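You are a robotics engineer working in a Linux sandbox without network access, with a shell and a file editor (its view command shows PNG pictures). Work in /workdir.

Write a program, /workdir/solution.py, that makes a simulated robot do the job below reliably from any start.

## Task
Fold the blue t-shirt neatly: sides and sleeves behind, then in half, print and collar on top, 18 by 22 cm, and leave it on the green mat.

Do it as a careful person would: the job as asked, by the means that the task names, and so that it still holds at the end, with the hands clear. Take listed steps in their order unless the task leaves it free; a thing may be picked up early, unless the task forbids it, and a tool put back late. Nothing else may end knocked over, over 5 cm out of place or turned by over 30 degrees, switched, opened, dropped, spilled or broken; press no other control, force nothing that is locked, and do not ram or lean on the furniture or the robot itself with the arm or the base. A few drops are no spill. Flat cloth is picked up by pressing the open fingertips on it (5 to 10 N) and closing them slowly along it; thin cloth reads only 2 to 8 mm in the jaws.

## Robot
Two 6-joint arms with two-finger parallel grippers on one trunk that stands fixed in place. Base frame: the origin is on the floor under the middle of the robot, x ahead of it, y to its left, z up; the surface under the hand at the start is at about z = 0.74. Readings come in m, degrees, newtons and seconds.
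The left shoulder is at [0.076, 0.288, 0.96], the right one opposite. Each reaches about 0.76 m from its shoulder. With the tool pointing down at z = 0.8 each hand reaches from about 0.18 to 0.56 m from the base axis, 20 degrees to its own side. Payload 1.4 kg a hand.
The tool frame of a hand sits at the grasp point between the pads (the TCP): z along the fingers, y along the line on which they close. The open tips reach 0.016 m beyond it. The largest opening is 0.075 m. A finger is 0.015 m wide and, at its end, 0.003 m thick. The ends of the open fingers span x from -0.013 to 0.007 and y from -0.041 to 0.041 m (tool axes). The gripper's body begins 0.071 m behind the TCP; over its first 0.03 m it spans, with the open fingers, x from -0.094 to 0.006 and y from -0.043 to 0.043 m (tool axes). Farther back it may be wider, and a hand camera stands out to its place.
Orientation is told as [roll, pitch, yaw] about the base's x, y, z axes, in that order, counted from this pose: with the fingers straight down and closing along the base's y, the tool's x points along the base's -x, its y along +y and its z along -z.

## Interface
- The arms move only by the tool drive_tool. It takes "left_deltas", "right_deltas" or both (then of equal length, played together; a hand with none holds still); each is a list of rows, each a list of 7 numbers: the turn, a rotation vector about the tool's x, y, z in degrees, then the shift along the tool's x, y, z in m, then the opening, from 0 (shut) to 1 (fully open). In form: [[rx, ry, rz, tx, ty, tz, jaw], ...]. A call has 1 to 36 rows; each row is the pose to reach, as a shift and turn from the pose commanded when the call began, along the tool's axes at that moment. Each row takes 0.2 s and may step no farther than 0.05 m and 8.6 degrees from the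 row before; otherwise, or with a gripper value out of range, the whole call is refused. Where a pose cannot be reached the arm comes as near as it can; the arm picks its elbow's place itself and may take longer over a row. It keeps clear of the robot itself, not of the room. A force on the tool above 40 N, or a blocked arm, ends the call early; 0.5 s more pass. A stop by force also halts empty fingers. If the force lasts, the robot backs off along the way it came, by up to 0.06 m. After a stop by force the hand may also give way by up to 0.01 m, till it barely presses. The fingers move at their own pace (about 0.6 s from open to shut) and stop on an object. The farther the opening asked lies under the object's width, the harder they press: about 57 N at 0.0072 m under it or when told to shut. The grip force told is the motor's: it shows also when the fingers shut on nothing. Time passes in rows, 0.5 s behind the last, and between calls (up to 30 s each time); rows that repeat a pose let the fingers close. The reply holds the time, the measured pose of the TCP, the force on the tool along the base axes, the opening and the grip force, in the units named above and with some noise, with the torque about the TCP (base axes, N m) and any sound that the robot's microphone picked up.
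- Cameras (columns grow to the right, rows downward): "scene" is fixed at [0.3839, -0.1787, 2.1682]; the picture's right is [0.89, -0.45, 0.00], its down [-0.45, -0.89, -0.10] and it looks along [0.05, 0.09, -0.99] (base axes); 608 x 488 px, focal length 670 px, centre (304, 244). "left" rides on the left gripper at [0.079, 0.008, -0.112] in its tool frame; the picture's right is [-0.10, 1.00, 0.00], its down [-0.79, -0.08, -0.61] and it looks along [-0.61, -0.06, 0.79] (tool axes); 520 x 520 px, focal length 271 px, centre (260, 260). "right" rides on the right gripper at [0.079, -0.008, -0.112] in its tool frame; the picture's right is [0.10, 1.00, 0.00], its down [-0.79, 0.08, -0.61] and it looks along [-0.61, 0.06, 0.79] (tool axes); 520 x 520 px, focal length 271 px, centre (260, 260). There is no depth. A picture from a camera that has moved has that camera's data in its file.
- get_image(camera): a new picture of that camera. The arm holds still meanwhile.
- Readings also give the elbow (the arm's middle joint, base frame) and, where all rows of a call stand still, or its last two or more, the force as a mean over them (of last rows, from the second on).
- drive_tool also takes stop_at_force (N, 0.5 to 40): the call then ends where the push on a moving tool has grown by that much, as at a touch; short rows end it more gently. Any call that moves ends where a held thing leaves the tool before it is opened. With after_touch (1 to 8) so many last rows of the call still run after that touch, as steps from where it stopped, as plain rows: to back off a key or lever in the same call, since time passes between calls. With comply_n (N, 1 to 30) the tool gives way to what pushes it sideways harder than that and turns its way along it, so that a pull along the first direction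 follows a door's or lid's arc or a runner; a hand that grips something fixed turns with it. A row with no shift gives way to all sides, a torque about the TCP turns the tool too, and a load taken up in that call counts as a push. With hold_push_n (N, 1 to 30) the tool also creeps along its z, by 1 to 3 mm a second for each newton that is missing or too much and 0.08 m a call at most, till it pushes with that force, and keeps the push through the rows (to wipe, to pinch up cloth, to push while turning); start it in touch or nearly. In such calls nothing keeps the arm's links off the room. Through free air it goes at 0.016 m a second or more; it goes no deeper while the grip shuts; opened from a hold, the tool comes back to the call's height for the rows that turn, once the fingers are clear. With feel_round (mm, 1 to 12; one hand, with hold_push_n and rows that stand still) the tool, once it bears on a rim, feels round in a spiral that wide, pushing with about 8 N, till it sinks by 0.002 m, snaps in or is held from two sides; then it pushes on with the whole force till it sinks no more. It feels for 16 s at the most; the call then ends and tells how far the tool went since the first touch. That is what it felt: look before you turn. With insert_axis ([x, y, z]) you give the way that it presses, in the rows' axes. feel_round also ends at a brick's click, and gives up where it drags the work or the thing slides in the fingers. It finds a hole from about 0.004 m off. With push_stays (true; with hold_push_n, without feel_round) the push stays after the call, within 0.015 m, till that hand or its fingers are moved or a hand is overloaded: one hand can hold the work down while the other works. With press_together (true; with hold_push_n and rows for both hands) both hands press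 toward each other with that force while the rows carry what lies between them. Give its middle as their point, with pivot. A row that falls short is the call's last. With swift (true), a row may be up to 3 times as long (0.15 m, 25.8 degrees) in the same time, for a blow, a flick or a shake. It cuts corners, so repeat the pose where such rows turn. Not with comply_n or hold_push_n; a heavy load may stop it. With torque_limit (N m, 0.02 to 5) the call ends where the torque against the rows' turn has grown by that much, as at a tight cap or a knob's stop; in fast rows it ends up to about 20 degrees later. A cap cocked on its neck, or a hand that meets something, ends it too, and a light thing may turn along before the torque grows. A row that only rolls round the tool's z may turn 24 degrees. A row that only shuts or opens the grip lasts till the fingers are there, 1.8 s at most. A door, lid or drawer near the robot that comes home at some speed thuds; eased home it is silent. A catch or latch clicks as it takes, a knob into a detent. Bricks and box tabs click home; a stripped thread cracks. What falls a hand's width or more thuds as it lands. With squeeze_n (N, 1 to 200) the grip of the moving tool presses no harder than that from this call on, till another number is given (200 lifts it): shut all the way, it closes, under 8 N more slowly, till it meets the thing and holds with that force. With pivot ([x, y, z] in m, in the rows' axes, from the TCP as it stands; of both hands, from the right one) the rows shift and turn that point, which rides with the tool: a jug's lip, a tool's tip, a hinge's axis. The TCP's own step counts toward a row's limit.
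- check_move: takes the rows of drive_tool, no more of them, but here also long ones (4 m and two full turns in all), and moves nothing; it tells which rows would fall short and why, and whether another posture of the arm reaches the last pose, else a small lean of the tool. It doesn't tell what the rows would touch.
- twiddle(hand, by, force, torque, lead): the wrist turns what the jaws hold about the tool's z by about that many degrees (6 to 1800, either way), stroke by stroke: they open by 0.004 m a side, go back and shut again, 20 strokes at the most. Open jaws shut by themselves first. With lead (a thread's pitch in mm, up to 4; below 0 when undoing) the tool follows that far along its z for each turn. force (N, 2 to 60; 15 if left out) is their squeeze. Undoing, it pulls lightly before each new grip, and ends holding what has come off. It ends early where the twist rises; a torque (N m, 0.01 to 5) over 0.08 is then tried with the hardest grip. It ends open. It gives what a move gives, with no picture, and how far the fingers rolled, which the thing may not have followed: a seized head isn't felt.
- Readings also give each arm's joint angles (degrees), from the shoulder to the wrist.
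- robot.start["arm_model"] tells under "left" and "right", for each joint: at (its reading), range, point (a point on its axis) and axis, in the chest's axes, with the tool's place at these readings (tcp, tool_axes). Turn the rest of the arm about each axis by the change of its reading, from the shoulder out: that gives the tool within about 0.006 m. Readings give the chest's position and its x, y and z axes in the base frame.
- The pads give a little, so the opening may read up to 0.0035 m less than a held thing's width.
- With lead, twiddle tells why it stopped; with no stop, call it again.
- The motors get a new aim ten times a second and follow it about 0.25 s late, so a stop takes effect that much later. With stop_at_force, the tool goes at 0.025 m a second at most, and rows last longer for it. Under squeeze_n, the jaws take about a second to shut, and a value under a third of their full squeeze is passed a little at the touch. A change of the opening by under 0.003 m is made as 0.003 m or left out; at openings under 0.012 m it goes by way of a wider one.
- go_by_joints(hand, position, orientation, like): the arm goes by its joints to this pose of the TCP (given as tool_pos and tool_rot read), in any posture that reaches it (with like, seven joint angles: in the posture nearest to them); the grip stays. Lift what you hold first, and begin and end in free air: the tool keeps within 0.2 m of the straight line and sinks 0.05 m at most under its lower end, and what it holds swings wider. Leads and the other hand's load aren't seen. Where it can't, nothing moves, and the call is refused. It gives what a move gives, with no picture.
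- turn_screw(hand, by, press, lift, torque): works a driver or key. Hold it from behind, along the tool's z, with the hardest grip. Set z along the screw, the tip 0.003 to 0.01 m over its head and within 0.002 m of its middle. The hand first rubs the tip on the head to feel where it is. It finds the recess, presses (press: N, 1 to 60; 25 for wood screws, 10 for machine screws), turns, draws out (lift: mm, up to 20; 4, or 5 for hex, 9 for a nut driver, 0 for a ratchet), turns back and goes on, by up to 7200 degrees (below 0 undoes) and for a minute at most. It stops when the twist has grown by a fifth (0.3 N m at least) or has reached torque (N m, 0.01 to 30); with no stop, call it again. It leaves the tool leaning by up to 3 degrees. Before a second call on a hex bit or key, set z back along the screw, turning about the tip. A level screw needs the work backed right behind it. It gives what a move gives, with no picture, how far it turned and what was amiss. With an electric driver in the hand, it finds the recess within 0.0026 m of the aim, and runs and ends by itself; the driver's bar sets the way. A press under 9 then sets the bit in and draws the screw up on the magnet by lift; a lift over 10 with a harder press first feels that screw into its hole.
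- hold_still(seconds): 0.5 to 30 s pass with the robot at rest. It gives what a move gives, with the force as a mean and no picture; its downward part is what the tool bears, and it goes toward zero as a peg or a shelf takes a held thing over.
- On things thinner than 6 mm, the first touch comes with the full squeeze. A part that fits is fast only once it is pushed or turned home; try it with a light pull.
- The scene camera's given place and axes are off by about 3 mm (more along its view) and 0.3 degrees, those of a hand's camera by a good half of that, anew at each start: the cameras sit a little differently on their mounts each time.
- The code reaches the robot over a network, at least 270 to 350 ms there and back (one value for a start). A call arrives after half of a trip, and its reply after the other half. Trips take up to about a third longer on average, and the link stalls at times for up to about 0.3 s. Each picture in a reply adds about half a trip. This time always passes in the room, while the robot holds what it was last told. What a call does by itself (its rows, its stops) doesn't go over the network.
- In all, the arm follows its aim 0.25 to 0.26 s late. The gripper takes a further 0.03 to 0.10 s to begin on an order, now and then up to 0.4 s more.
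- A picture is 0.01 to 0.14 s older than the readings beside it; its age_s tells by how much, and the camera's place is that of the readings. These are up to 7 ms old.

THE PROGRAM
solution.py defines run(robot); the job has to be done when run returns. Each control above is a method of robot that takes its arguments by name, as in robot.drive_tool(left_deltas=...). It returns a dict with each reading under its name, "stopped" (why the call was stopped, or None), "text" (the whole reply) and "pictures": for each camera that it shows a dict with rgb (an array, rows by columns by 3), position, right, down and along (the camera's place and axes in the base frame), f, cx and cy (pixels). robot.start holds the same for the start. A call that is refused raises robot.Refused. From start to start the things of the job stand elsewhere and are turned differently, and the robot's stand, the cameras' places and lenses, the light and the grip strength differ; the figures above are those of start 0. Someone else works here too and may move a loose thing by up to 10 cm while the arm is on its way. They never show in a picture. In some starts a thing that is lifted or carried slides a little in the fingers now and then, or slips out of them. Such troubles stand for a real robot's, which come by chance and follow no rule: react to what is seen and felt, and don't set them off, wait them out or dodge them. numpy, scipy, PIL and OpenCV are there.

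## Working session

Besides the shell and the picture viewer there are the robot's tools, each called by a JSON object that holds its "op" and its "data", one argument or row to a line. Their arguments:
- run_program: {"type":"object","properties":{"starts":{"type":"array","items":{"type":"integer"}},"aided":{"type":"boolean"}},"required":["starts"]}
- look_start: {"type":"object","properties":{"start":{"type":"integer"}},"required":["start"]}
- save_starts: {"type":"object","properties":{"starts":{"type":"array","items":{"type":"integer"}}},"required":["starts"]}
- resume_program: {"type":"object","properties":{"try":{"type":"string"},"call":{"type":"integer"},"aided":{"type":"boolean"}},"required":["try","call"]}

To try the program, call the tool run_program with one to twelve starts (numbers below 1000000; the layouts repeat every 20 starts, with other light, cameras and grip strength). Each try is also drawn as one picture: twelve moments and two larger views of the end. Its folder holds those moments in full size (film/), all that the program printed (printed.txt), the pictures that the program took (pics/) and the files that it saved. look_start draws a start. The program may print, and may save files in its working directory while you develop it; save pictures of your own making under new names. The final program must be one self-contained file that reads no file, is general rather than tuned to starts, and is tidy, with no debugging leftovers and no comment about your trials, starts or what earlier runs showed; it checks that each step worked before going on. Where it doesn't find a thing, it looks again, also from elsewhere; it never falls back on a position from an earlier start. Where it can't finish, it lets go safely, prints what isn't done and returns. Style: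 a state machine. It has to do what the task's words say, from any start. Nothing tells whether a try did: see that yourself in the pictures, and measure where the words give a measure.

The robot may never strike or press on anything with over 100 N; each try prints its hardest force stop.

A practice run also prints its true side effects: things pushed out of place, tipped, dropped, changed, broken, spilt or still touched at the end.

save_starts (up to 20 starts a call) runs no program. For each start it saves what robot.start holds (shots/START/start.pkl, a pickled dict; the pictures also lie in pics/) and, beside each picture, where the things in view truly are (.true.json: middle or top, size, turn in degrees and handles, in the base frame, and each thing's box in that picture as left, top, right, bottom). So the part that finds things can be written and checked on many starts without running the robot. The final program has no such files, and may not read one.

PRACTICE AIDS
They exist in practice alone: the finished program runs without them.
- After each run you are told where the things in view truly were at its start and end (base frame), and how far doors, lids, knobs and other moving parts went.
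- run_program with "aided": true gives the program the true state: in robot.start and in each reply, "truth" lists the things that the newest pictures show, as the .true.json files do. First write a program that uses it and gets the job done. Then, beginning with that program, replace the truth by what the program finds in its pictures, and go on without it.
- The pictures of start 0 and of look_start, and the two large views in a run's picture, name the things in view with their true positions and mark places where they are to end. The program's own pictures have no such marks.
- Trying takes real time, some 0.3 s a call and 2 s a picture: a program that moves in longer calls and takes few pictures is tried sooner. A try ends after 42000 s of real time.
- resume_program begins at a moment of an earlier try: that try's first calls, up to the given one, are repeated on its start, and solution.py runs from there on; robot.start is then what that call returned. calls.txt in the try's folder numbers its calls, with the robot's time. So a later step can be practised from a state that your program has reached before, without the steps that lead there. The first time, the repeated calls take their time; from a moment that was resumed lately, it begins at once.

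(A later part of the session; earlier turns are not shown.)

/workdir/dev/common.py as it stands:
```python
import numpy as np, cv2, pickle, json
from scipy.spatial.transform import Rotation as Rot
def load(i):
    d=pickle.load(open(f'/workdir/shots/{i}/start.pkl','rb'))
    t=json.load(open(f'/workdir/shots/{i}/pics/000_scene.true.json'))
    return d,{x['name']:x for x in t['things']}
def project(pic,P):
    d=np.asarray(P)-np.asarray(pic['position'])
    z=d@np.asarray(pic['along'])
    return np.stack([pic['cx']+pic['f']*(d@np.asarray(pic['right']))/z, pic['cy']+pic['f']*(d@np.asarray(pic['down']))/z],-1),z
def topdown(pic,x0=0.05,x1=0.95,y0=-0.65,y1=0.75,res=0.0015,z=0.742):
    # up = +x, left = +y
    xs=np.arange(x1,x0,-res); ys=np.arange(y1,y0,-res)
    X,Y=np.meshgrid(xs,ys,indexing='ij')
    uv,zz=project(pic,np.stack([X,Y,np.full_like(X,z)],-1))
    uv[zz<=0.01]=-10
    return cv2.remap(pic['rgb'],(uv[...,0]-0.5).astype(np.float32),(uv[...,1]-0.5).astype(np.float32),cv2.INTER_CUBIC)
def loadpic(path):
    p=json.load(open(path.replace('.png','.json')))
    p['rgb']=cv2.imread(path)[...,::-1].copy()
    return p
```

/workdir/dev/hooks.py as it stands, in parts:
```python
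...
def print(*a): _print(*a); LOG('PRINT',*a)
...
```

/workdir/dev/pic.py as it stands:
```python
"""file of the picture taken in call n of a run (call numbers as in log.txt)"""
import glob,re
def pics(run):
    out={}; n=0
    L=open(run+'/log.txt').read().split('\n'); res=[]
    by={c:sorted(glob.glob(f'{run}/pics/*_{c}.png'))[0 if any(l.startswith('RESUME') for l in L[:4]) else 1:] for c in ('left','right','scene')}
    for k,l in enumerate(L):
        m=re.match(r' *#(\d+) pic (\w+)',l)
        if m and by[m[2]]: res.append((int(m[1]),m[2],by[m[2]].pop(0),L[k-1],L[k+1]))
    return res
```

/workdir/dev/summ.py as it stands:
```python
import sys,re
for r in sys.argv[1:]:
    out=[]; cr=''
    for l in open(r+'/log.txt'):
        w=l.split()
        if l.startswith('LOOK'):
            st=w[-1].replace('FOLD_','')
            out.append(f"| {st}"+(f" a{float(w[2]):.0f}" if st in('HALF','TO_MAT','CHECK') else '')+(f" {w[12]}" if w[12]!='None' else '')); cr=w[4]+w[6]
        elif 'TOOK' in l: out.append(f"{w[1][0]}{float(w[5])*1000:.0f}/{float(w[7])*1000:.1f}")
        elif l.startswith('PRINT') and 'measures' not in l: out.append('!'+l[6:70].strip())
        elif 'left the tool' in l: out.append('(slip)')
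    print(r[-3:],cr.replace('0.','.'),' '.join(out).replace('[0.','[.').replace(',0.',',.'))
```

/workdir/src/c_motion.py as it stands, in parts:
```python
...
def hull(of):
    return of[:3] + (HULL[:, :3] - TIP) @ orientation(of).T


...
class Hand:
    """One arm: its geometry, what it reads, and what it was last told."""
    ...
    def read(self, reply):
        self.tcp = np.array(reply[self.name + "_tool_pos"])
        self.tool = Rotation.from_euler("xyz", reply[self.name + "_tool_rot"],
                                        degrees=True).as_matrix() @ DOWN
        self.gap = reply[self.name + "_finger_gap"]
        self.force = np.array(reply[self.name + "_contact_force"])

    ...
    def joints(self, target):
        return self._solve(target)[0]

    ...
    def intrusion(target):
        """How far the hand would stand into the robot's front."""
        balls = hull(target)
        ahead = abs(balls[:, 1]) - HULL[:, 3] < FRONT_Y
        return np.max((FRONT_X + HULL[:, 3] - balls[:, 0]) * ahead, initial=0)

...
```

{"op": "run_program", "data": {
  "starts": [162,165,172,173,174,177,179,163,170,175,166,185]
}}

```text
start 162: the program ran to its end; ended at 226 s after 104 calls; force stops 0; side effects: none; picture: runs/018_start162/film.png
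truly, at the start (base frame, m): green mat top [0.5, -0.202, 0.743], turned -90.0 degrees; blue t-shirt middle [0.424, 0.281, 0.742], its own corners (two of the hem, then the upper outer ends) [[0.556, 0.028, 0.742], [0.226, 0.076, 0.742], [0.191, 0.431, 0.743], [0.69, 0.359, 0.743]], the middle of its top edge [0.453, 0.482, 0.742], 100% lying open
truly, at the end (base frame, m): green mat top [0.5, -0.202, 0.743], turned -90.0 degrees; blue t-shirt middle [0.491, -0.211, 0.756], its own corners (two of the hem, then the upper outer ends) [[0.607, -0.2, 0.758], [0.612, -0.24, 0.761], [0.483, -0.143, 0.762], [0.465, -0.232, 0.748]], the middle of its top edge [0.571, -0.202, 0.761], 26% lying open
The folded shirt lies on the mat and measures 18.8 by 22.7 cm.

start 165: the program ran to its end; ended at 225 s after 103 calls; force stops 0; side effects: none; picture: runs/018_start165/film.png
truly, at the start (base frame, m): green mat top [0.5, -0.202, 0.743], turned -90.0 degrees; blue t-shirt middle [0.447, 0.318, 0.742], its own corners (two of the hem, then the upper outer ends) [[0.653, 0.121, 0.742], [0.326, 0.06, 0.742], [0.178, 0.384, 0.743], [0.674, 0.477, 0.743]], the middle of its top edge [0.41, 0.517, 0.742], 100% lying open
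truly, at the end (base frame, m): green mat top [0.5, -0.202, 0.743], turned -90.0 degrees; blue t-shirt middle [0.501, -0.18, 0.755], its own corners (two of the hem, then the upper outer ends) [[0.598, -0.145, 0.755], [0.613, -0.202, 0.758], [0.512, -0.119, 0.765], [0.531, -0.229, 0.753]], the middle of its top edge [0.599, -0.182, 0.751], 26% lying open
The folded shirt lies on the mat and measures 18.9 by 21.2 cm.

start 172: the program ran to its end; ended at 126 s after 78 calls; force stops 0; side effects: none; picture: runs/018_start172/film.png
truly, at the start (base frame, m): green mat top [0.5, -0.252, 0.743], turned -90.0 degrees; blue t-shirt middle [0.451, 0.288, 0.742], its own corners (two of the hem, then the upper outer ends) [[0.593, 0.041, 0.742], [0.262, 0.074, 0.742], [0.211, 0.427, 0.743], [0.713, 0.377, 0.743]], the middle of its top edge [0.471, 0.49, 0.742], 100% lying open
truly, at the end (base frame, m): green mat top [0.5, -0.252, 0.743], turned -90.0 degrees; blue t-shirt middle [0.451, 0.288, 0.742], its own corners (two of the hem, then the upper outer ends) [[0.593, 0.041, 0.742], [0.263, 0.074, 0.742], [0.211, 0.427, 0.742], [0.713, 0.377, 0.742]], the middle of its top edge [0.47, 0.49, 0.742], 100% lying open
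While trying to fold the near side and sleeve behind: a hand could not reach its pose. Looking again.
While trying to fold the near side and sleeve behind: a hand could not reach its pose. Looking again.
While trying to fold the near side and sleeve behind: a hand could not reach its pose. Looking again.
While trying to fold the near side and sleeve behind: a hand could not reach its pose. Looking again.
While trying to fold the near side and sleeve behind: a hand could not reach its pose. Looking again.
While trying to fold the near side and sleeve behind: a hand could not reach its pose. Looking again.
Gave up trying to fold the near side and sleeve behind.
Not done: fold the near side and sleeve behind; fold the far side and sleeve behind; fold the shirt in half; lay the folded shirt on the mat.

start 173: the program ran to its end; ended at 234 s after 103 calls; force stops 0; side effects: none; picture: runs/018_start173/film.png
truly, at the start (base frame, m): green mat top [0.5, -0.202, 0.743], turned -90.0 degrees; blue t-shirt middle [0.437, 0.328, 0.742], its own corners (two of the hem, then the upper outer ends) [[0.613, 0.104, 0.742], [0.281, 0.089, 0.742], [0.18, 0.432, 0.743], [0.684, 0.453, 0.743]], the middle of its top edge [0.428, 0.531, 0.742], 100% lying open
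truly, at the end (base frame, m): green mat top [0.5, -0.202, 0.743], turned -90.0 degrees; blue t-shirt middle [0.494, -0.196, 0.755], its own corners (two of the hem, then the upper outer ends) [[0.583, -0.148, 0.751], [0.6, -0.202, 0.758], [0.498, -0.135, 0.763], [0.532, -0.242, 0.755]], the middle of its top edge [0.592, -0.188, 0.749], 26% lying open
The folded shirt lies on the mat and measures 19.8 by 21.0 cm.

start 174: the program ran to its end; ended at 202 s after 92 calls; force stops 0; side effects: none; picture: runs/018_start174/film.png
truly, at the start (base frame, m): green mat top [0.5, -0.202, 0.743], turned -90.0 degrees; blue t-shirt middle [0.435, 0.254, 0.742], its own corners (two of the hem, then the upper outer ends) [[0.599, 0.021, 0.742], [0.266, 0.025, 0.742], [0.184, 0.372, 0.743], [0.689, 0.366, 0.743]], the middle of its top edge [0.438, 0.457, 0.742], 100% lying open
truly, at the end (base frame, m): green mat top [0.5, -0.202, 0.743], turned -90.0 degrees; blue t-shirt middle [0.491, -0.206, 0.756], its own corners (two of the hem, then the upper outer ends) [[0.591, -0.182, 0.755], [0.602, -0.223, 0.757], [0.492, -0.136, 0.76], [0.521, -0.255, 0.752]], the middle of its top edge [0.592, -0.206, 0.753], 26% lying open
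The folded shirt lies on the mat and measures 18.5 by 21.4 cm.

start 177: the program ran to its end; ended at 219 s after 95 calls; force stops 0; side effects: none; picture: runs/018_start177/film.png
truly, at the start (base frame, m): green mat top [0.5, -0.202, 0.743], turned -90.0 degrees; blue t-shirt middle [0.409, 0.351, 0.742], its own corners (two of the hem, then the upper outer ends) [[0.544, 0.1, 0.742], [0.214, 0.143, 0.742], [0.173, 0.497, 0.743], [0.674, 0.432, 0.743]], the middle of its top edge [0.435, 0.552, 0.742], 100% lying open
truly, at the end (base frame, m): green mat top [0.5, -0.202, 0.743], turned -90.0 degrees; blue t-shirt middle [0.503, -0.214, 0.756], its own corners (two of the hem, then the upper outer ends) [[0.601, -0.205, 0.754], [0.612, -0.227, 0.756], [0.503, -0.149, 0.765], [0.536, -0.26, 0.754]], the middle of its top edge [0.602, -0.203, 0.759], 25% lying open
The folded shirt lies on the mat and measures 18.4 by 21.2 cm.

start 179: the program ran to its end; ended at 215 s after 93 calls; force stops 0; side effects: none; picture: runs/018_start179/film.png
truly, at the start (base frame, m): green mat top [0.55, -0.352, 0.743], turned -90.0 degrees; blue t-shirt middle [0.442, 0.102, 0.742], its own corners (two of the hem, then the upper outer ends) [[0.607, -0.131, 0.742], [0.274, -0.128, 0.742], [0.191, 0.219, 0.743], [0.695, 0.215, 0.743]], the middle of its top edge [0.444, 0.305, 0.742], 100% lying open
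truly, at the end (base frame, m): green mat top [0.55, -0.352, 0.743], turned -90.0 degrees; blue t-shirt middle [0.547, -0.343, 0.756], its own corners (two of the hem, then the upper outer ends) [[0.656, -0.312, 0.762], [0.661, -0.368, 0.757], [0.551, -0.28, 0.757], [0.574, -0.39, 0.754]], the middle of its top edge [0.643, -0.341, 0.754], 26% lying open
The folded shirt lies on the mat and measures 18.6 by 22.0 cm.

start 163: the program ran to its end; ended at 184 s after 85 calls; force stops 0; side effects: none; picture: runs/018_start163/film.png
truly, at the start (base frame, m): green mat top [0.55, -0.252, 0.743], turned -90.0 degrees; blue t-shirt middle [0.49, 0.208, 0.742], its own corners (two of the hem, then the upper outer ends) [[0.586, -0.061, 0.742], [0.266, 0.031, 0.742], [0.279, 0.387, 0.743], [0.764, 0.249, 0.743]], the middle of its top edge [0.545, 0.403, 0.742], 100% lying open
truly, at the end (base frame, m): green mat top [0.55, -0.252, 0.743], turned -90.0 degrees; blue t-shirt middle [0.554, -0.257, 0.756], its own corners (two of the hem, then the upper outer ends) [[0.657, -0.228, 0.753], [0.658, -0.268, 0.753], [0.555, -0.194, 0.761], [0.591, -0.312, 0.754]], the middle of its top edge [0.654, -0.243, 0.749], 25% lying open
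The folded shirt lies on the mat and measures 17.9 by 21.2 cm.

start 170: the program ran to its end; ended at 190 s after 85 calls; force stops 0; side effects: none; picture: runs/018_start170/film.png
truly, at the start (base frame, m): green mat top [0.55, -0.202, 0.743], turned -90.0 degrees; blue t-shirt middle [0.484, 0.288, 0.742], its own corners (two of the hem, then the upper outer ends) [[0.677, 0.078, 0.742], [0.346, 0.038, 0.742], [0.22, 0.372, 0.743], [0.721, 0.432, 0.743]], the middle of its top edge [0.46, 0.489, 0.742], 100% lying open
truly, at the end (base frame, m): green mat top [0.55, -0.202, 0.743], turned -90.0 degrees; blue t-shirt middle [0.546, -0.213, 0.755], its own corners (two of the hem, then the upper outer ends) [[0.65, -0.199, 0.753], [0.662, -0.238, 0.761], [0.548, -0.164, 0.762], [0.564, -0.258, 0.755]], the middle of its top edge [0.638, -0.212, 0.749], 26% lying open
The folded shirt lies on the mat and measures 19.3 by 21.6 cm.

start 175: the program ran to its end; ended at 247 s after 109 calls; force stops 0; side effects: none; picture: runs/018_start175/film.png
truly, at the start (base frame, m): green mat top [0.5, -0.202, 0.743], turned -90.0 degrees; blue t-shirt middle [0.463, 0.34, 0.742], its own corners (two of the hem, then the upper outer ends) [[0.548, 0.068, 0.742], [0.232, 0.172, 0.742], [0.26, 0.528, 0.743], [0.739, 0.369, 0.743]], the middle of its top edge [0.527, 0.532, 0.742], 100% lying open
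truly, at the end (base frame, m): green mat top [0.5, -0.202, 0.743], turned -90.0 degrees; blue t-shirt middle [0.508, -0.198, 0.756], its own corners (two of the hem, then the upper outer ends) [[0.636, -0.184, 0.759], [0.592, -0.291, 0.766], [0.524, -0.136, 0.759], [0.496, -0.25, 0.755]], the middle of its top edge [0.604, -0.206, 0.749], 27% lying open
While trying to lay the folded shirt on the mat: the fingers did not get hold of the cloth. Looking again.
The folded shirt lies on the mat and measures 19.4 by 22.1 cm.

start 166: the program ran to its end; ended at 185 s after 85 calls; force stops 0; side effects: none; picture: runs/018_start166/film.png
truly, at the start (base frame, m): green mat top [0.55, -0.202, 0.743], turned -90.0 degrees; blue t-shirt middle [0.479, 0.271, 0.742], its own corners (two of the hem, then the upper outer ends) [[0.618, 0.022, 0.742], [0.287, 0.06, 0.742], [0.241, 0.414, 0.743], [0.743, 0.356, 0.743]], the middle of its top edge [0.502, 0.472, 0.742], 100% lying open
truly, at the end (base frame, m): green mat top [0.55, -0.202, 0.743], turned -90.0 degrees; blue t-shirt middle [0.553, -0.193, 0.755], its own corners (two of the hem, then the upper outer ends) [[0.656, -0.168, 0.757], [0.662, -0.203, 0.753], [0.557, -0.13, 0.759], [0.581, -0.243, 0.752]], the middle of its top edge [0.653, -0.199, 0.752], 26% lying open
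The folded shirt lies on the mat and measures 18.4 by 21.4 cm.

start 185: the program ran to its end; ended at 237 s after 106 calls; force stops 0; side effects: none; picture: runs/018_start185/film.png
truly, at the start (base frame, m): green mat top [0.5, -0.202, 0.743], turned -90.0 degrees; blue t-shirt middle [0.447, 0.318, 0.742], its own corners (two of the hem, then the upper outer ends) [[0.653, 0.121, 0.742], [0.326, 0.06, 0.742], [0.178, 0.384, 0.743], [0.674, 0.477, 0.743]], the middle of its top edge [0.41, 0.517, 0.742], 100% lying open
truly, at the end (base frame, m): green mat top [0.5, -0.202, 0.743], turned -90.0 degrees; blue t-shirt middle [0.499, -0.184, 0.755], its own corners (two of the hem, then the upper outer ends) [[0.603, -0.159, 0.757], [0.616, -0.208, 0.757], [0.502, -0.128, 0.758], [0.503, -0.192, 0.748]], the middle of its top edge [0.591, -0.178, 0.749], 27% lying open
While trying to lay the folded shirt on the mat: the fingers did not get hold of the cloth. Looking again.
The folded shirt lies on the mat and measures 19.3 by 22.1 cm.
```

```bash
cd /workdir && python dev/summ.py runs/018* | cut -c1-330; python dev/stages.py /tmp/s.png TO_MAT 2 300 3 runs/018_start1{62,63,65,66,70,73,74,75,77,79,85}; cut -c1-330 runs/018_start172/log.txt | head -36
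```

```text
162 [.086,.088][.084,.089] | SQUARE | NEAR l24/1.6 r21/1.6 | DRAW_IN | FAR l22/2.2 r25/2.4 | TURN | HALF a97 l33/3.2 r28/1.6 r31/4.3 | TO_MAT a84 [.196,.219] r40/6.5 | CHECK a95 [.188,.227]
163 [.09,.088][.082,.084] | NEAR l21/1.8 r24/2.2 | DRAW_IN | FAR l23/2.2 r23/2.3 | TURN | HALF a90 l34/3.2 r34/3.1 | TO_MAT a90 [.178,.21] r36/7.6 | CHECK a99 [.179,.212]
165 [.088,.08][.085,.1] | SQUARE | NEAR l20/2.2 r22/2.2 | DRAW_IN | FAR l21/2.0 r22/0.0 r27/2.6 | TURN | HALF a89 l32/3.1 r32/3.5 | TO_MAT a89 [.184,.212] r30/4.6 | CHECK a96 [.189,.212]
166 [.089,.084][.084,.094] | NEAR l22/2.1 r26/2.3 | DRAW_IN | FAR l18/1.8 r24/2.3 | TURN | HALF a94 l31/2.6 r33/3.1 | TO_MAT a94 [.186,.212] r34/6.0 | CHECK a95 [.184,.214]
170 [.09,.092][.08,.098] | NEAR l24/1.8 r22/2.1 | DRAW_IN | FAR l25/2.1 r28/2.7 | TURN | HALF a94 l34/3.6 r30/3.6 | TO_MAT a90 [.19,.216] r43/5.7 | CHECK a93 [.193,.216]
172 [.3,.3][.3,.3] | NEAR !While trying to fold the near side and sleeve behind: a hand cou | NEAR !While trying to fold the near side and sleeve behind: a hand cou | NEAR !While trying to fold the near side and sleeve behind: a hand cou | NEAR !While trying to fold the near side and sleeve behind: a hand cou | NEAR !While tryin
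173 [.076,.086][.101,.092] | SQUARE | NEAR l19/1.8 r18/0.0 r25/1.8 | DRAW_IN | FAR l19/1.8 r23/2.1 | TURN | HALF a94 l31/2.4 r34/3.8 | TO_MAT a97 [.183,.211] r33/7.3 | CHECK a99 [.198,.21]
174 [.087,.08][.085,.095] | SQUARE | NEAR l20/2.0 r22/2.0 | DRAW_IN | FAR l25/2.0 r21/2.0 | TURN | HALF a89 l36/3.2 r31/4.1 | TO_MAT a90 [.178,.214] r33/4.9 | CHECK a95 [.185,.214]
175 [.085,.094][.103,.077] | NEAR l22/2.7 r30/2.7 | DRAW_IN | FAR l21/2.3 r25/2.3 | TURN | HALF a86 l31/3.0 r31/5.3 | TO_MAT a78 [.197,.213] r32/3.4 !While trying to lay the folded shirt on the mat: the fingers did | TO_MAT a77 [.198,.215] r36/4.6 | TO_MAT a84 [.196,.218] r36/5.3 | CHECK a80 [.194,.221]
177 [.079,.092][.086,.089] | SQUARE | NEAR l21/1.8 r18/1.8 | DRAW_IN | FAR l21/2.1 r30/3.1 | TURN | HALF a96 l31/3.1 r27/3.1 | TO_MAT a96 [.192,.212] r39/5.2 | CHECK a96 [.184,.212]
179 [.085,.085][.09,.095] | SQUARE | NEAR l22/1.9 r24/3.0 | DRAW_IN | FAR l23/2.2 r22/2.2 | TURN | HALF a91 l32/3.0 r35/3.0 | TO_MAT a90 [.184,.216] r33/6.3 | CHECK a93 [.186,.22]
185 [.096,.09][.08,.093] | SQUARE | NEAR l24/2.2 r22/1.9 | DRAW_IN | FAR l21/1.9 r25/2.2 | TURN | HALF a89 l33/3.2 r31/3.5 | TO_MAT a93 [.183,.218] r32/3.5 !While trying to lay the folded shirt on the mat: the fingers did | TO_MAT a96 [.183,.221] r37/5.1 | CHECK a97 [.193,.221]
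cal True [2.193,-1.757,0.344]
cal True [-4.029,1.275,-0.365]
   #1 t=3.7 rows=13 l:[0.1988,0.5257,0.9774][-1.1,-2.4,45.7] F[-0.7,-1.6,-2.3] g0.04 r:[0.1985,-0.5265,0.9772][1.8,3.2,-45.6] F[-2.1,6.8,-2.9] g0.04 
   #2 pic scene
LOOK [0.433,0.062] -6.035 near [0.3,0.3] far [0.3,0.3] in 1 out 0.001987 size None mat [0.503,-0.249] -> FOLD_NEAR
   #3 t=9.7 rows=23 l:[0.2202,0.4201,0.8025][-7.0,-10.0,106.6] F[0.2,0.3,2.0] g0.0339 r:[0.2778,0.0968,0.8017][-1.0,2.4,83.0] F[-2.0,-4.5,2.8] g0.0371  left hand out of reach, approached as far as the arm can: row 22 (row 22: the arm would meet the robot's body; short by 0.005 m and 0.0 degrees)
   #4 t=10.8 rows=1 l:[0.2201,0.4198,0.8023][-6.9,-10.0,106.6] F[-0.5,0.9,2.0] g0.0339 r:[0.2768,0.0971,0.8017][-1.0,2.4,83.2] F[0.1,-0.2,1.9] g0.0371 
   #5 pic scene
   #6 pic left
  seen left [-0.013,0.007]
   #7 pic right
  seen right [-0.,-0.021]
   #8 t=13.4 rows=8 l:[0.22,0.4196,0.8022][-6.9,-10.0,106.6] F[-0.8,0.5,1.3] g0.0339 r:[0.2712,0.0858,0.7819][-0.4,4.0,83.5] F[-0.4,-0.5,-0.2] g0.0371  left hand out of reach, approached as far as the arm can: row 1 (row 1: the arm would meet the robot's body; short by 0.008 m and 0.0 degrees)
   #9 t=14.5 rows=7 l:[0.2198,0.4197,0.8024][-6.9,-9.9,106.6] F[0.3,0.8,1.9] g0.0339 r:[0.2696,0.0765,0.7703][-0.2,4.8,83.9] F[5.1,10.5,-2.7] g0.0371  left hand out of reach, approached as far as the arm can: row 1 (row 1: the arm would meet the robot's body; short by 0.009 m and 0.0 degrees)
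   #10 t=15.6 rows=6 l:[0.2198,0.4197,0.8023][-6.9,-9.9,106.6] F[-0.7,0.9,2.1] g0.0339 r:[0.2661,0.0686,0.763][-0.3,4.7,84.0] F[4.1,11.3,-2.0] g0.0371  left hand out of reach, approached as far as the arm can: row 1 (row 1: the arm would meet the robot's body; short by 0.009 m and 0.0 degrees)
   #11 t=16.7 rows=5 l:[0.2197,0.4196,0.8023][-6.9,-9.9,106.6] F[-0.4,0.6,1.9] g0.0339 r:[0.2663,0.0696,0.7603][-0.4,4.4,84.0] F[-3.6,-5.2,0.4] g0.0371  left hand out of reach, approached as far as the arm can: row 1 (row 1: the arm would meet the robot's body; short by 0.009 m and 0.0 degrees)
   #12 t=17.7 rows=4 l:[0.2197,0.4196,0.8022][-6.8,-9.9,106.6] F[-1.1,0.8,2.2] g0.0339 r:[0.2665,0.0704,0.7598][-0.5,4.2,84.0] F[-2.8,-6.0,1.7] g0.0371  left hand out of reach, approached as far as the arm can: row 1 (row 1: the arm would meet the robot's body; short by 0.004 m and 0.0 degrees)
   #13 t=18.7 rows=3 l:[0.2196,0.4195,0.8022][-6.8,-9.9,106.6] F[-0.4,0.1,2.5] g0.0339 r:[0.2679,0.0721,0.7593][-0.7,3.7,83.9] F[-1.3,-1.6,2.2] g0.0371  left hand out of reach, approached as far as the arm can: row 1 (row 1: the arm would meet the robot's body; short by 0.004 m and 0.0 degrees)
PRINT While trying to fold the near side and sleeve behind: a hand could not reach its pose. Looking again.
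   #14 t=24.6 rows=25 l:[0.1963,0.525,0.9731][-0.7,-2.0,46.1] F[-4.4,-6.6,-4.2] g0.04 r:[0.1985,-0.5285,0.9728][1.2,3.1,-45.3] F[-2.1,4.9,-3.0] g0.04 
   #15 pic scene
LOOK [0.433,0.062] -6.05 near [0.3,0.3] far [0.3,0.3] in 1 out 0.001627 size None mat [0.503,-0.249] -> FOLD_NEAR
   #16 t=30.7 rows=23 l:[0.2189,0.4187,0.8029][-6.3,-9.9,106.9] F[-0.6,0.7,2.3] g0.0339 r:[0.2747,0.0947,0.7942][-1.3,2.8,83.2] F[3.5,5.0,0.9] g0.0371  left hand out of reach, approached as far as the arm can: row 22 (row 22: the arm would meet the robot's body; short by 0.009 m and 0.0 degrees)
   #17 t=31.7 rows=1 l:[0.2188,0.4187,0.8028][-6.2,-9.9,106.8] F[-1.3,0.6,2.8] g0.0339 r:[0.2749,0.0943,0.7935][-1.3,2.9,83.2] F[1.4,0.2,2.0] g0.0371 
   #18 pic scene
   #19 pic left
  seen left [-0.013,0.007]
   #20 pic right
  seen right [-0.,-0.02]
   #21 t=34.3 rows=7 l:[0.2187,0.4185,0.8027][-6.2,-9.9,106.8] F[-1.6,0.7,2.2] g0.0339 r:[0.2699,0.0783,0.7721][-0.4,5.1,83.9] F[1.9,3.9,-1.9] g0.0371  left hand out of reach, approached as far as the arm can: row 1 (row 1: the arm would meet the robot's body; short by 0.012 m and 0.0 degrees)
   #22 t=35.3 rows=6 l:[0.2187,0.4184,0.8027][-6.2,-9.9,106.8] F[-0.9,0.3,2.5] g0.0339 r:[0.267,0.0702,0.7643][-0.3,5.3,84.3] F[2.8,5.9,-2.3] g0.0371  left hand out of reach, approached as far as the arm can: row 1 (row 1: the arm would meet the robot's body; short by 0.014 m and 0.0 degrees)
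   #23 t=36.3 rows=5 l:[0.2186,0.4184,0.8026][-6.2,-9.9,106.8] F[-1.2,0.3,1.7] g0.0339 r:[0.267,0.0701,0.7601][-0.5,5.0,84.3] F[3.6,10.9,-0.4] g0.0371  left hand out of reach, approached as far as the arm can: row 1 (row 1: the arm would meet the robot's body; short by 0.008 m and 0.0 degrees)
   #24 t=37.4 rows=4 l:[0.2186,0.4183,0.8026][-6.2,-9.9,106.8] F[-0.9,0.3,1.6] g0.0339 r:[0.2668,0.0701,0.7598][-0.5,5.0,84.3] F[3.9,7.5,0.4] g0.0371  left hand out of reach, approached as far as the arm can: row 1 (row 1: the arm would meet the robot's body; short by 0.005 m and 0.0 degrees)
   #25 t=38.4 rows=3 l:[0.2185,0.4183,0.8026][-6.2,-9.9,106.8] F[-1.4,0.6,1.8] g0.0339 r:[0.2668,0.0699,0.7594][-0.4,5.0,84.3] F[1.9,6.4,3.9] g0.0371  left hand out of reach, approached as far as the arm can: row 1 (row 1: the arm would meet the robot's body; short by 0.004 m and 0.0 degrees)
PRINT While trying to fold the near side and sleeve behind: a hand could not reach its pose. Looking again.
   #26 t=44.2 rows=25 l:[0.1998,0.5231,0.9722][-0.6,-1.9,46.2] F[-2.5,-5.6,-3.5] g0.04 r:[0.2023,-0.5296,0.9633][2.4,3.8,-45.5] F[-1.7,5.9,-3.3] g0.04 
```

View /tmp/s.png

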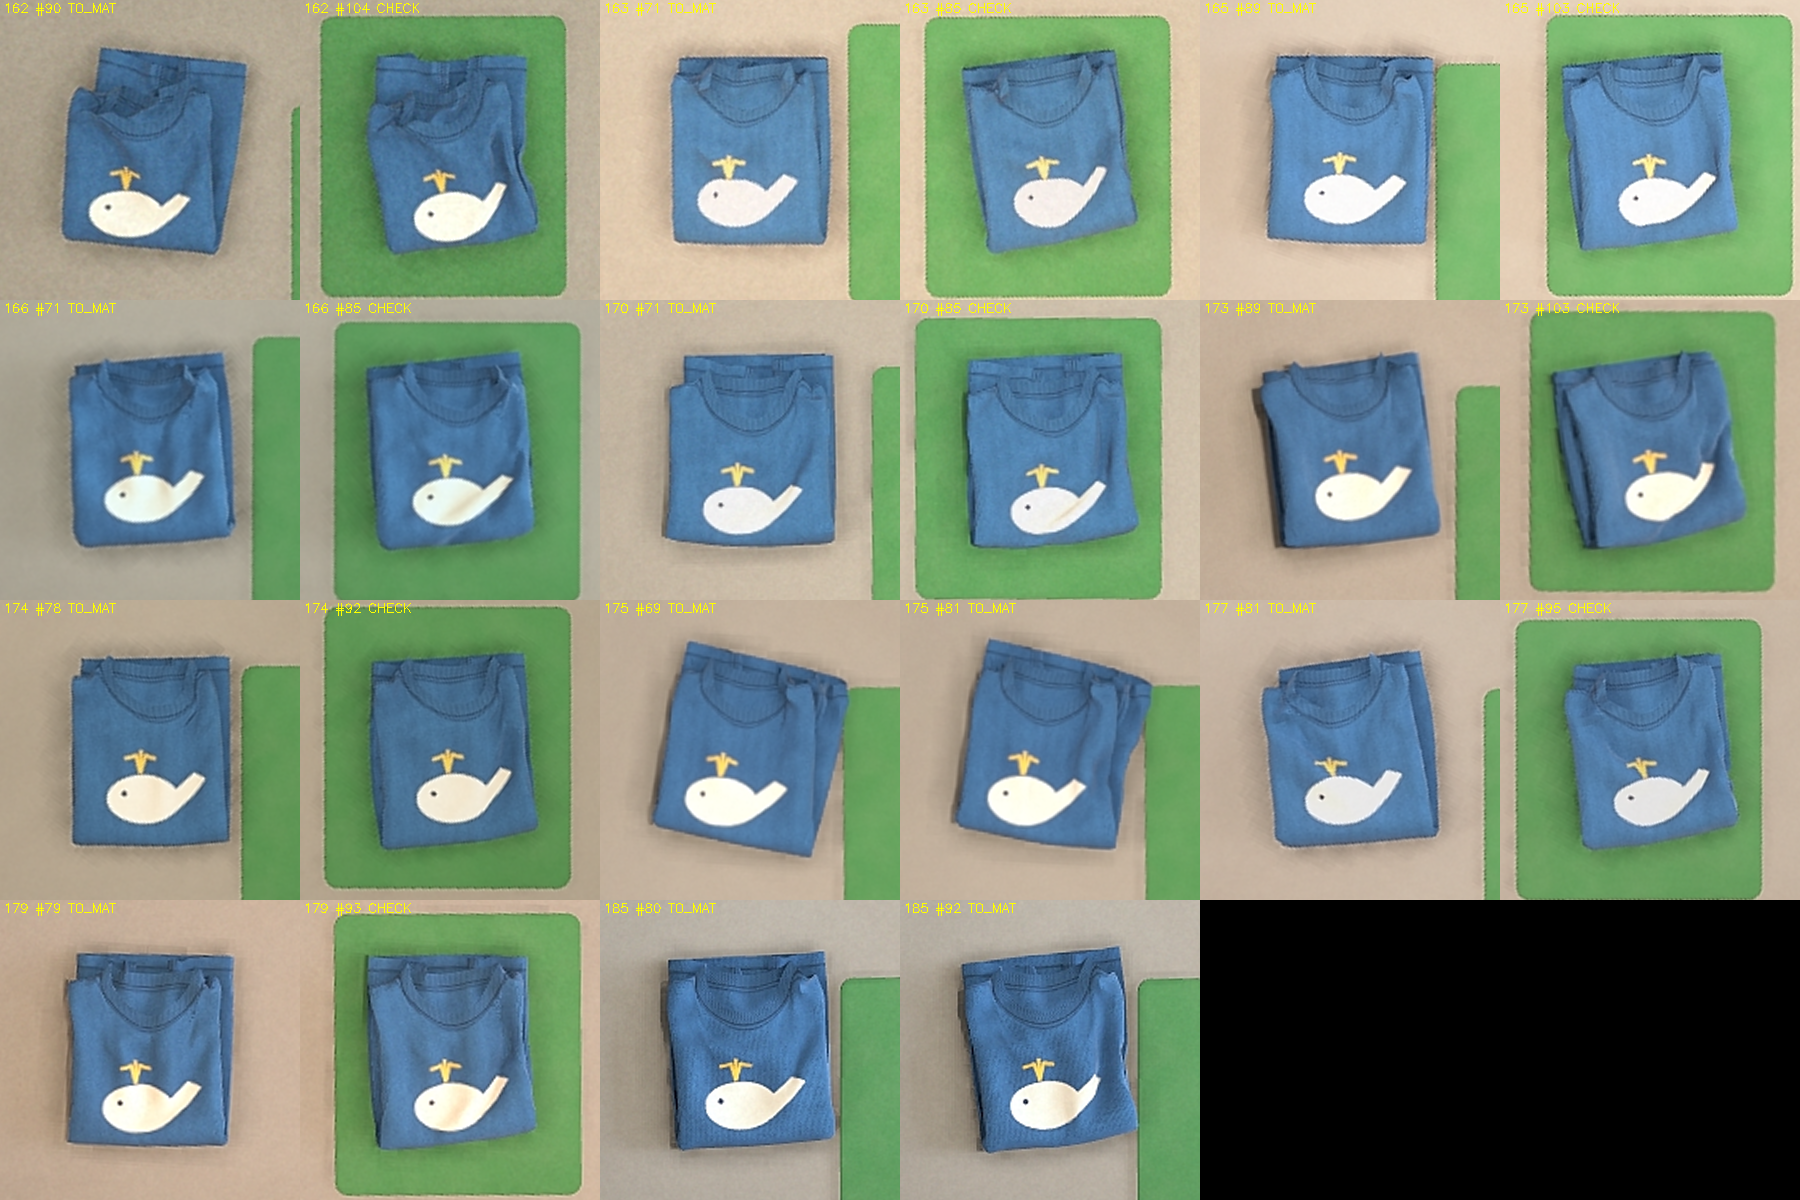

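View /workdir/runs/018_start172/film.png

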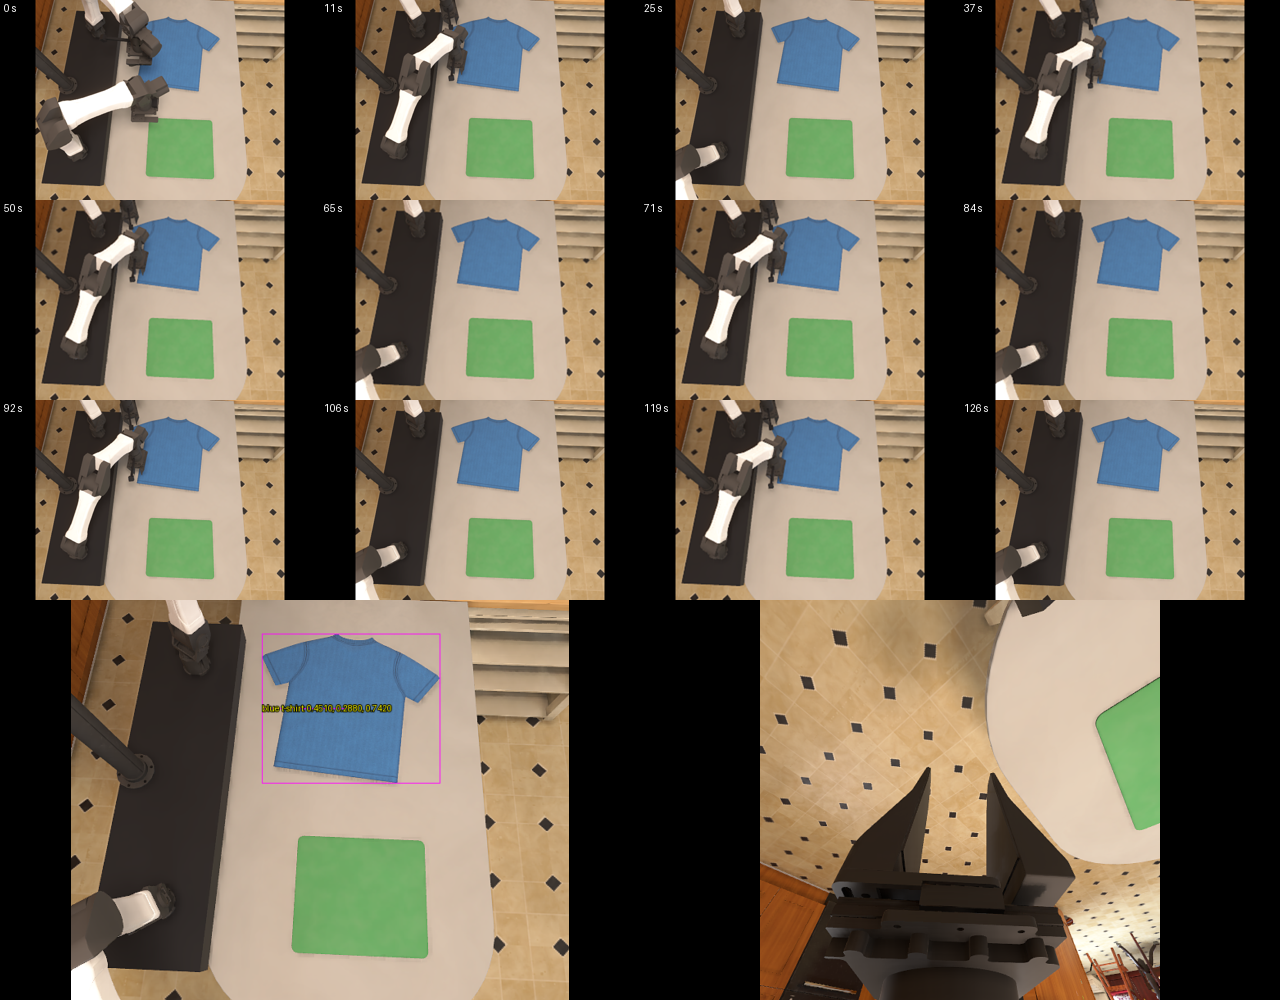

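```bash
cd /workdir && python - <<'E'
import glob,re,numpy as np,sys
exec(''.join(open(f'src/{f}.py').read() for f in ('a_geometry','b_vision','c_motion')))
sys.path.insert(0,'dev')
from common import load
np.set_printoptions(precision=3,suppress=True)
h=Hand('left',load(12)[0])
h.read({'left_tool_pos':[0.2198,0.4197,0.8024],'left_tool_rot':[-6.9,-9.9,106.6],'left_finger_gap':0.034,'left_contact_force':[0,0,0]})
print('read',h.measured,hull(h.measured),h.intrusion(h.measured),h.joints(h.measured))
h.wrist_error=np.radians([2.193,-1.757,0.344]); print('true',h.measured,hull(h.measured),h.intrusion(h.measured))
E
grep -h "short by" runs/01[678]*/log.txt | grep -o "[a-z]* hand out of reach.*" | sed 's/row [0-9]*//g; s/short by.*//' | sort | uniq -c; grep -c "short by" runs/01[678]*/log.txt | grep -v ":0"; ls dev; awk '/-> FOLD_HALF/{f=1} /-> TO_MAT/{f=0} f' runs/018_start162/log.txt | cut -c1-220 | grep -v pic; grep -A14 -e "-> SQUARE" runs/018*/log.txt | grep "FOLD_NEAR" | cut -c1-120
python dev/stages.py /tmp/s.png FOLD_NEAR 6 300 1 runs/018_start1{62,75,73,85}
```

```text
read [  0.22    0.426   0.787 106.002   3.831  11.422   0.034] [[0.235 0.323 0.898]
 [0.147 0.48  0.897]
 [0.229 0.503 0.907]
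 [0.214 0.402 0.89 ]
 [0.207 0.382 0.988]] 0.010809814860405553 [153.991  20.887  62.253]
true [  0.219   0.426   0.787 105.713   1.021  11.193   0.034] [[0.24  0.323 0.897]
 [0.152 0.481 0.899]
 [0.234 0.503 0.905]
 [0.218 0.402 0.89 ]
 [0.217 0.383 0.988]] 0.0013592920052739876
     40 left hand out of reach, approached as far as the arm can:  (: the arm would meet the robot's body; 
runs/018_start172/log.txt:40
al2.py
align.py
base.py
build.sh
clr.py
common.py
crease.py
devlog.py
e1.py
e2.py
e3.py
e4.py
fake.py
fake2.py
fake3.py
hooks.py
hp.py
keys.py
kin.py
mkres.py
model7.py
mont.py
pic.py
r1.py
reloc.py
restab.py
resume.py
shp.py
stages.py
summ.py
td.py
v.sh
x6.py
x6lib.py
LOOK [0.69,0.099] 96.51 near [0.086,0.088] far [0.084,0.089] in 0.9138 out 0.001587 size None mat [0.497,-0.196] -> FOLD_HALF
   #64 t=152.1 rows=26 l:[0.2645,0.1312,0.7924][3.6,-26.2,-92.7] F[1.1,0.8,2.4] g0.0443 r:[0.2703,-0.04,0.8049][-4.7,-25.3,111.2] F[1.0,0.4,1.9] g0.0446 
  seen left [-0.002,-0.]
  seen right [-0.016,-0.011]
   #68 t=156.5 rows=8 l:[0.2683,0.1233,0.7579][3.9,-26.1,-93.5] F[0.0,2.9,12.6] g0.0443 r:[0.2958,-0.0336,0.7538][-4.6,-25.9,112.5] F[-1.0,0.0,6.6] g0.0446 
   #69 t=158.3 rows=5 l:[0.2684,0.1234,0.7579][3.9,-26.1,-93.5] F[-1.0,3.1,11.2] g0.0443 r:[0.2947,-0.0326,0.7536][-4.6,-25.9,112.7] F[-2.1,-2.7,9.7] g0.0446 
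  pressed left [0.267,0.114,0.748,-93.725,3.055,-28.411,0.044]
  pressed right [0.299,-0.022,0.744,107.327,-3.461,28.437,0.045]
  seen left [0.001,-0.001]
  seen right [-0.002,-0.006]
   #72 t=162.2 rows=7 l:[0.2851,0.1157,0.7582][5.6,-28.4,-95.0] F[-5.0,1.4,9.5] g0.0057 r:[0.3105,-0.02,0.7541][-6.8,-27.8,113.9] F[-5.0,-2.3,7.6] g0.0016 
   #73 t=163.9 rows=2 l:[0.2816,0.1163,0.7667][3.0,-26.3,-93.6] F[0.9,-0.8,-2.1] g0.0032 r:[0.2979,-0.0257,0.7599][-4.0,-26.6,112.9] F[2.5,0.9,-1.4] g0.0016 
  TOOK left want 0.033 depth 0.03308 gap 0.0032 at [0.055,0.404] edge [0.07,0.431] pose [0.284,0.106,0.741,-93.493,2.786,-28.222,0.]
  TOOK right want 0.033 depth 0.02848 gap 0.0016 at [-0.05,0.396] edge [-0.069,0.424] pose [0.315,-0.009,0.741,106.507,-3.641,28.125,0.]
  RELEASE [0.302,-0.015,0.751,107.67,-4.406,28.826,0.002] [0.316,-0.012,0.756]
   #74 t=165.1 rows=1 r:[0.2956,-0.0276,0.7596][-3.2,-26.4,112.3] F[2.1,1.1,-3.1] g0.0297 
   #75 t=166.7 rows=4 r:[0.2909,-0.0323,0.8065][-2.4,-25.9,112.1] F[-1.2,-2.3,-3.4] g0.0297 
   #76 t=168.5 rows=5 r:[0.2676,-0.0271,0.7905][-4.7,-26.0,112.2] F[0.8,-0.9,2.0] g0.0497 
  seen right [-0.011,-0.009]
   #78 t=171.8 rows=8 r:[0.293,-0.0369,0.7541][-3.7,-24.9,111.2] F[-2.0,-2.0,6.5] g0.0497 
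   #79 t=173.6 rows=5 r:[0.2928,-0.0367,0.7541][-3.6,-24.9,111.2] F[-3.7,-3.4,9.0] g0.0497 
  pressed right [0.297,-0.026,0.744,106.058,-3.391,27.293,0.05]
  seen right [-0.005,-0.004]
   #81 t=176.7 rows=7 r:[0.3115,-0.0217,0.7534][-6.0,-26.9,112.2] F[-5.5,-2.0,7.9] g0.0046 
   #82 t=178.1 rows=3 r:[0.2947,-0.0225,0.7608][-3.4,-25.5,111.4] F[2.3,2.2,-3.7] g0.0043 
  TOOK right want 0.037 depth 0.03138 gap 0.0043 at [-0.056,0.394] edge [-0.069,0.424] pose [0.316,-0.011,0.741,106.507,-3.641,28.125,0.]
   #83 t=183.4 rows=22 l:[0.5948,0.1676,0.8239][6.8,-27.0,-93.9] F[11.0,-2.0,1.3] g0.0032 r:[0.5847,0.017,0.8201][-25.6,-28.9,117.2] F[-15.2,-6.4,0.6] g0.0043 
  seen left [-0.006,-0.023]
  seen right [-0.017,-0.013]
   #86 t=186.9 rows=5 l:[0.6347,0.1707,0.7867][15.3,-28.7,-96.3] F[-5.6,-0.6,2.2] g0.003 r:[0.6333,0.0167,0.7788][-37.9,-28.7,120.8] F[-8.4,-2.7,0.7] g0.0043 
  RELEASE [0.636,0.16,0.778,-93.638,14.172,-31.235,0.003] [0.645,0.023,0.777,106.742,23.959,43.117,0.004] [0.642,0.161,0.775] [0.668,0.024,0.775]
   #87 t=189.0 rows=1 l:[0.6335,0.1701,0.7866][15.0,-28.7,-96.3] F[-1.9,0.1,0.1] g0.03 r:[0.6354,0.0163,0.78][-38.5,-28.7,121.0] F[-6.6,-3.2,1.5] g0.0302 
   #88 t=190.9 rows=5 l:[0.6639,0.1748,0.8142][22.7,-29.2,-98.0] F[-5.1,1.0,-1.6] g0.03 r:[0.6628,0.0193,0.8071][-47.0,-28.5,123.3] F[13.8,6.2,-3.7] g0.0302 
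   #89 t=197.4 rows=28 l:[0.1937,0.525,0.976][1.3,1.4,45.8] F[-1.5,-4.4,-1.7] g0.0392 r:[0.1806,-0.5353,0.9744][0.5,3.4,-40.4] F[-2.5,4.8,-4.3] g0.0394 
runs/018_start162/log.txt-LOOK [0.516,-0.015] 2.496 near [0.3,0.3] far [0.3,0.3] in 0.7929 out 0.005368 size None mat [0
runs/018_start165/log.txt-LOOK [0.497,-0.002] -0.6792 near [0.3,0.3] far [0.3,0.3] in 0.6545 out 0.01662 size None mat [
runs/018_start173/log.txt-LOOK [0.511,-0.021] 1.656 near [0.3,0.3] far [0.3,0.3] in 0.747 out 0.002226 size None mat [0.
runs/018_start174/log.txt-LOOK [0.492,-0.025] -0.7698 near [0.3,0.3] far [0.3,0.3] in 0.9103 out 0.002194 size None mat 
runs/018_start177/log.txt-LOOK [0.526,-0.02] 4.903 near [0.3,0.3] far [0.3,0.3] in 0.7009 out 0.005249 size None mat [0.
runs/018_start179/log.txt-LOOK [0.5,-0.087] 1.432 near [0.3,0.3] far [0.3,0.3] in 1 out 0.002897 size None mat [0.551,-0
runs/018_start185/log.txt-LOOK [0.475,0.016] -4.071 near [0.3,0.3] far [0.3,0.3] in 0.6526 out 0.01699 size None mat [0.
```

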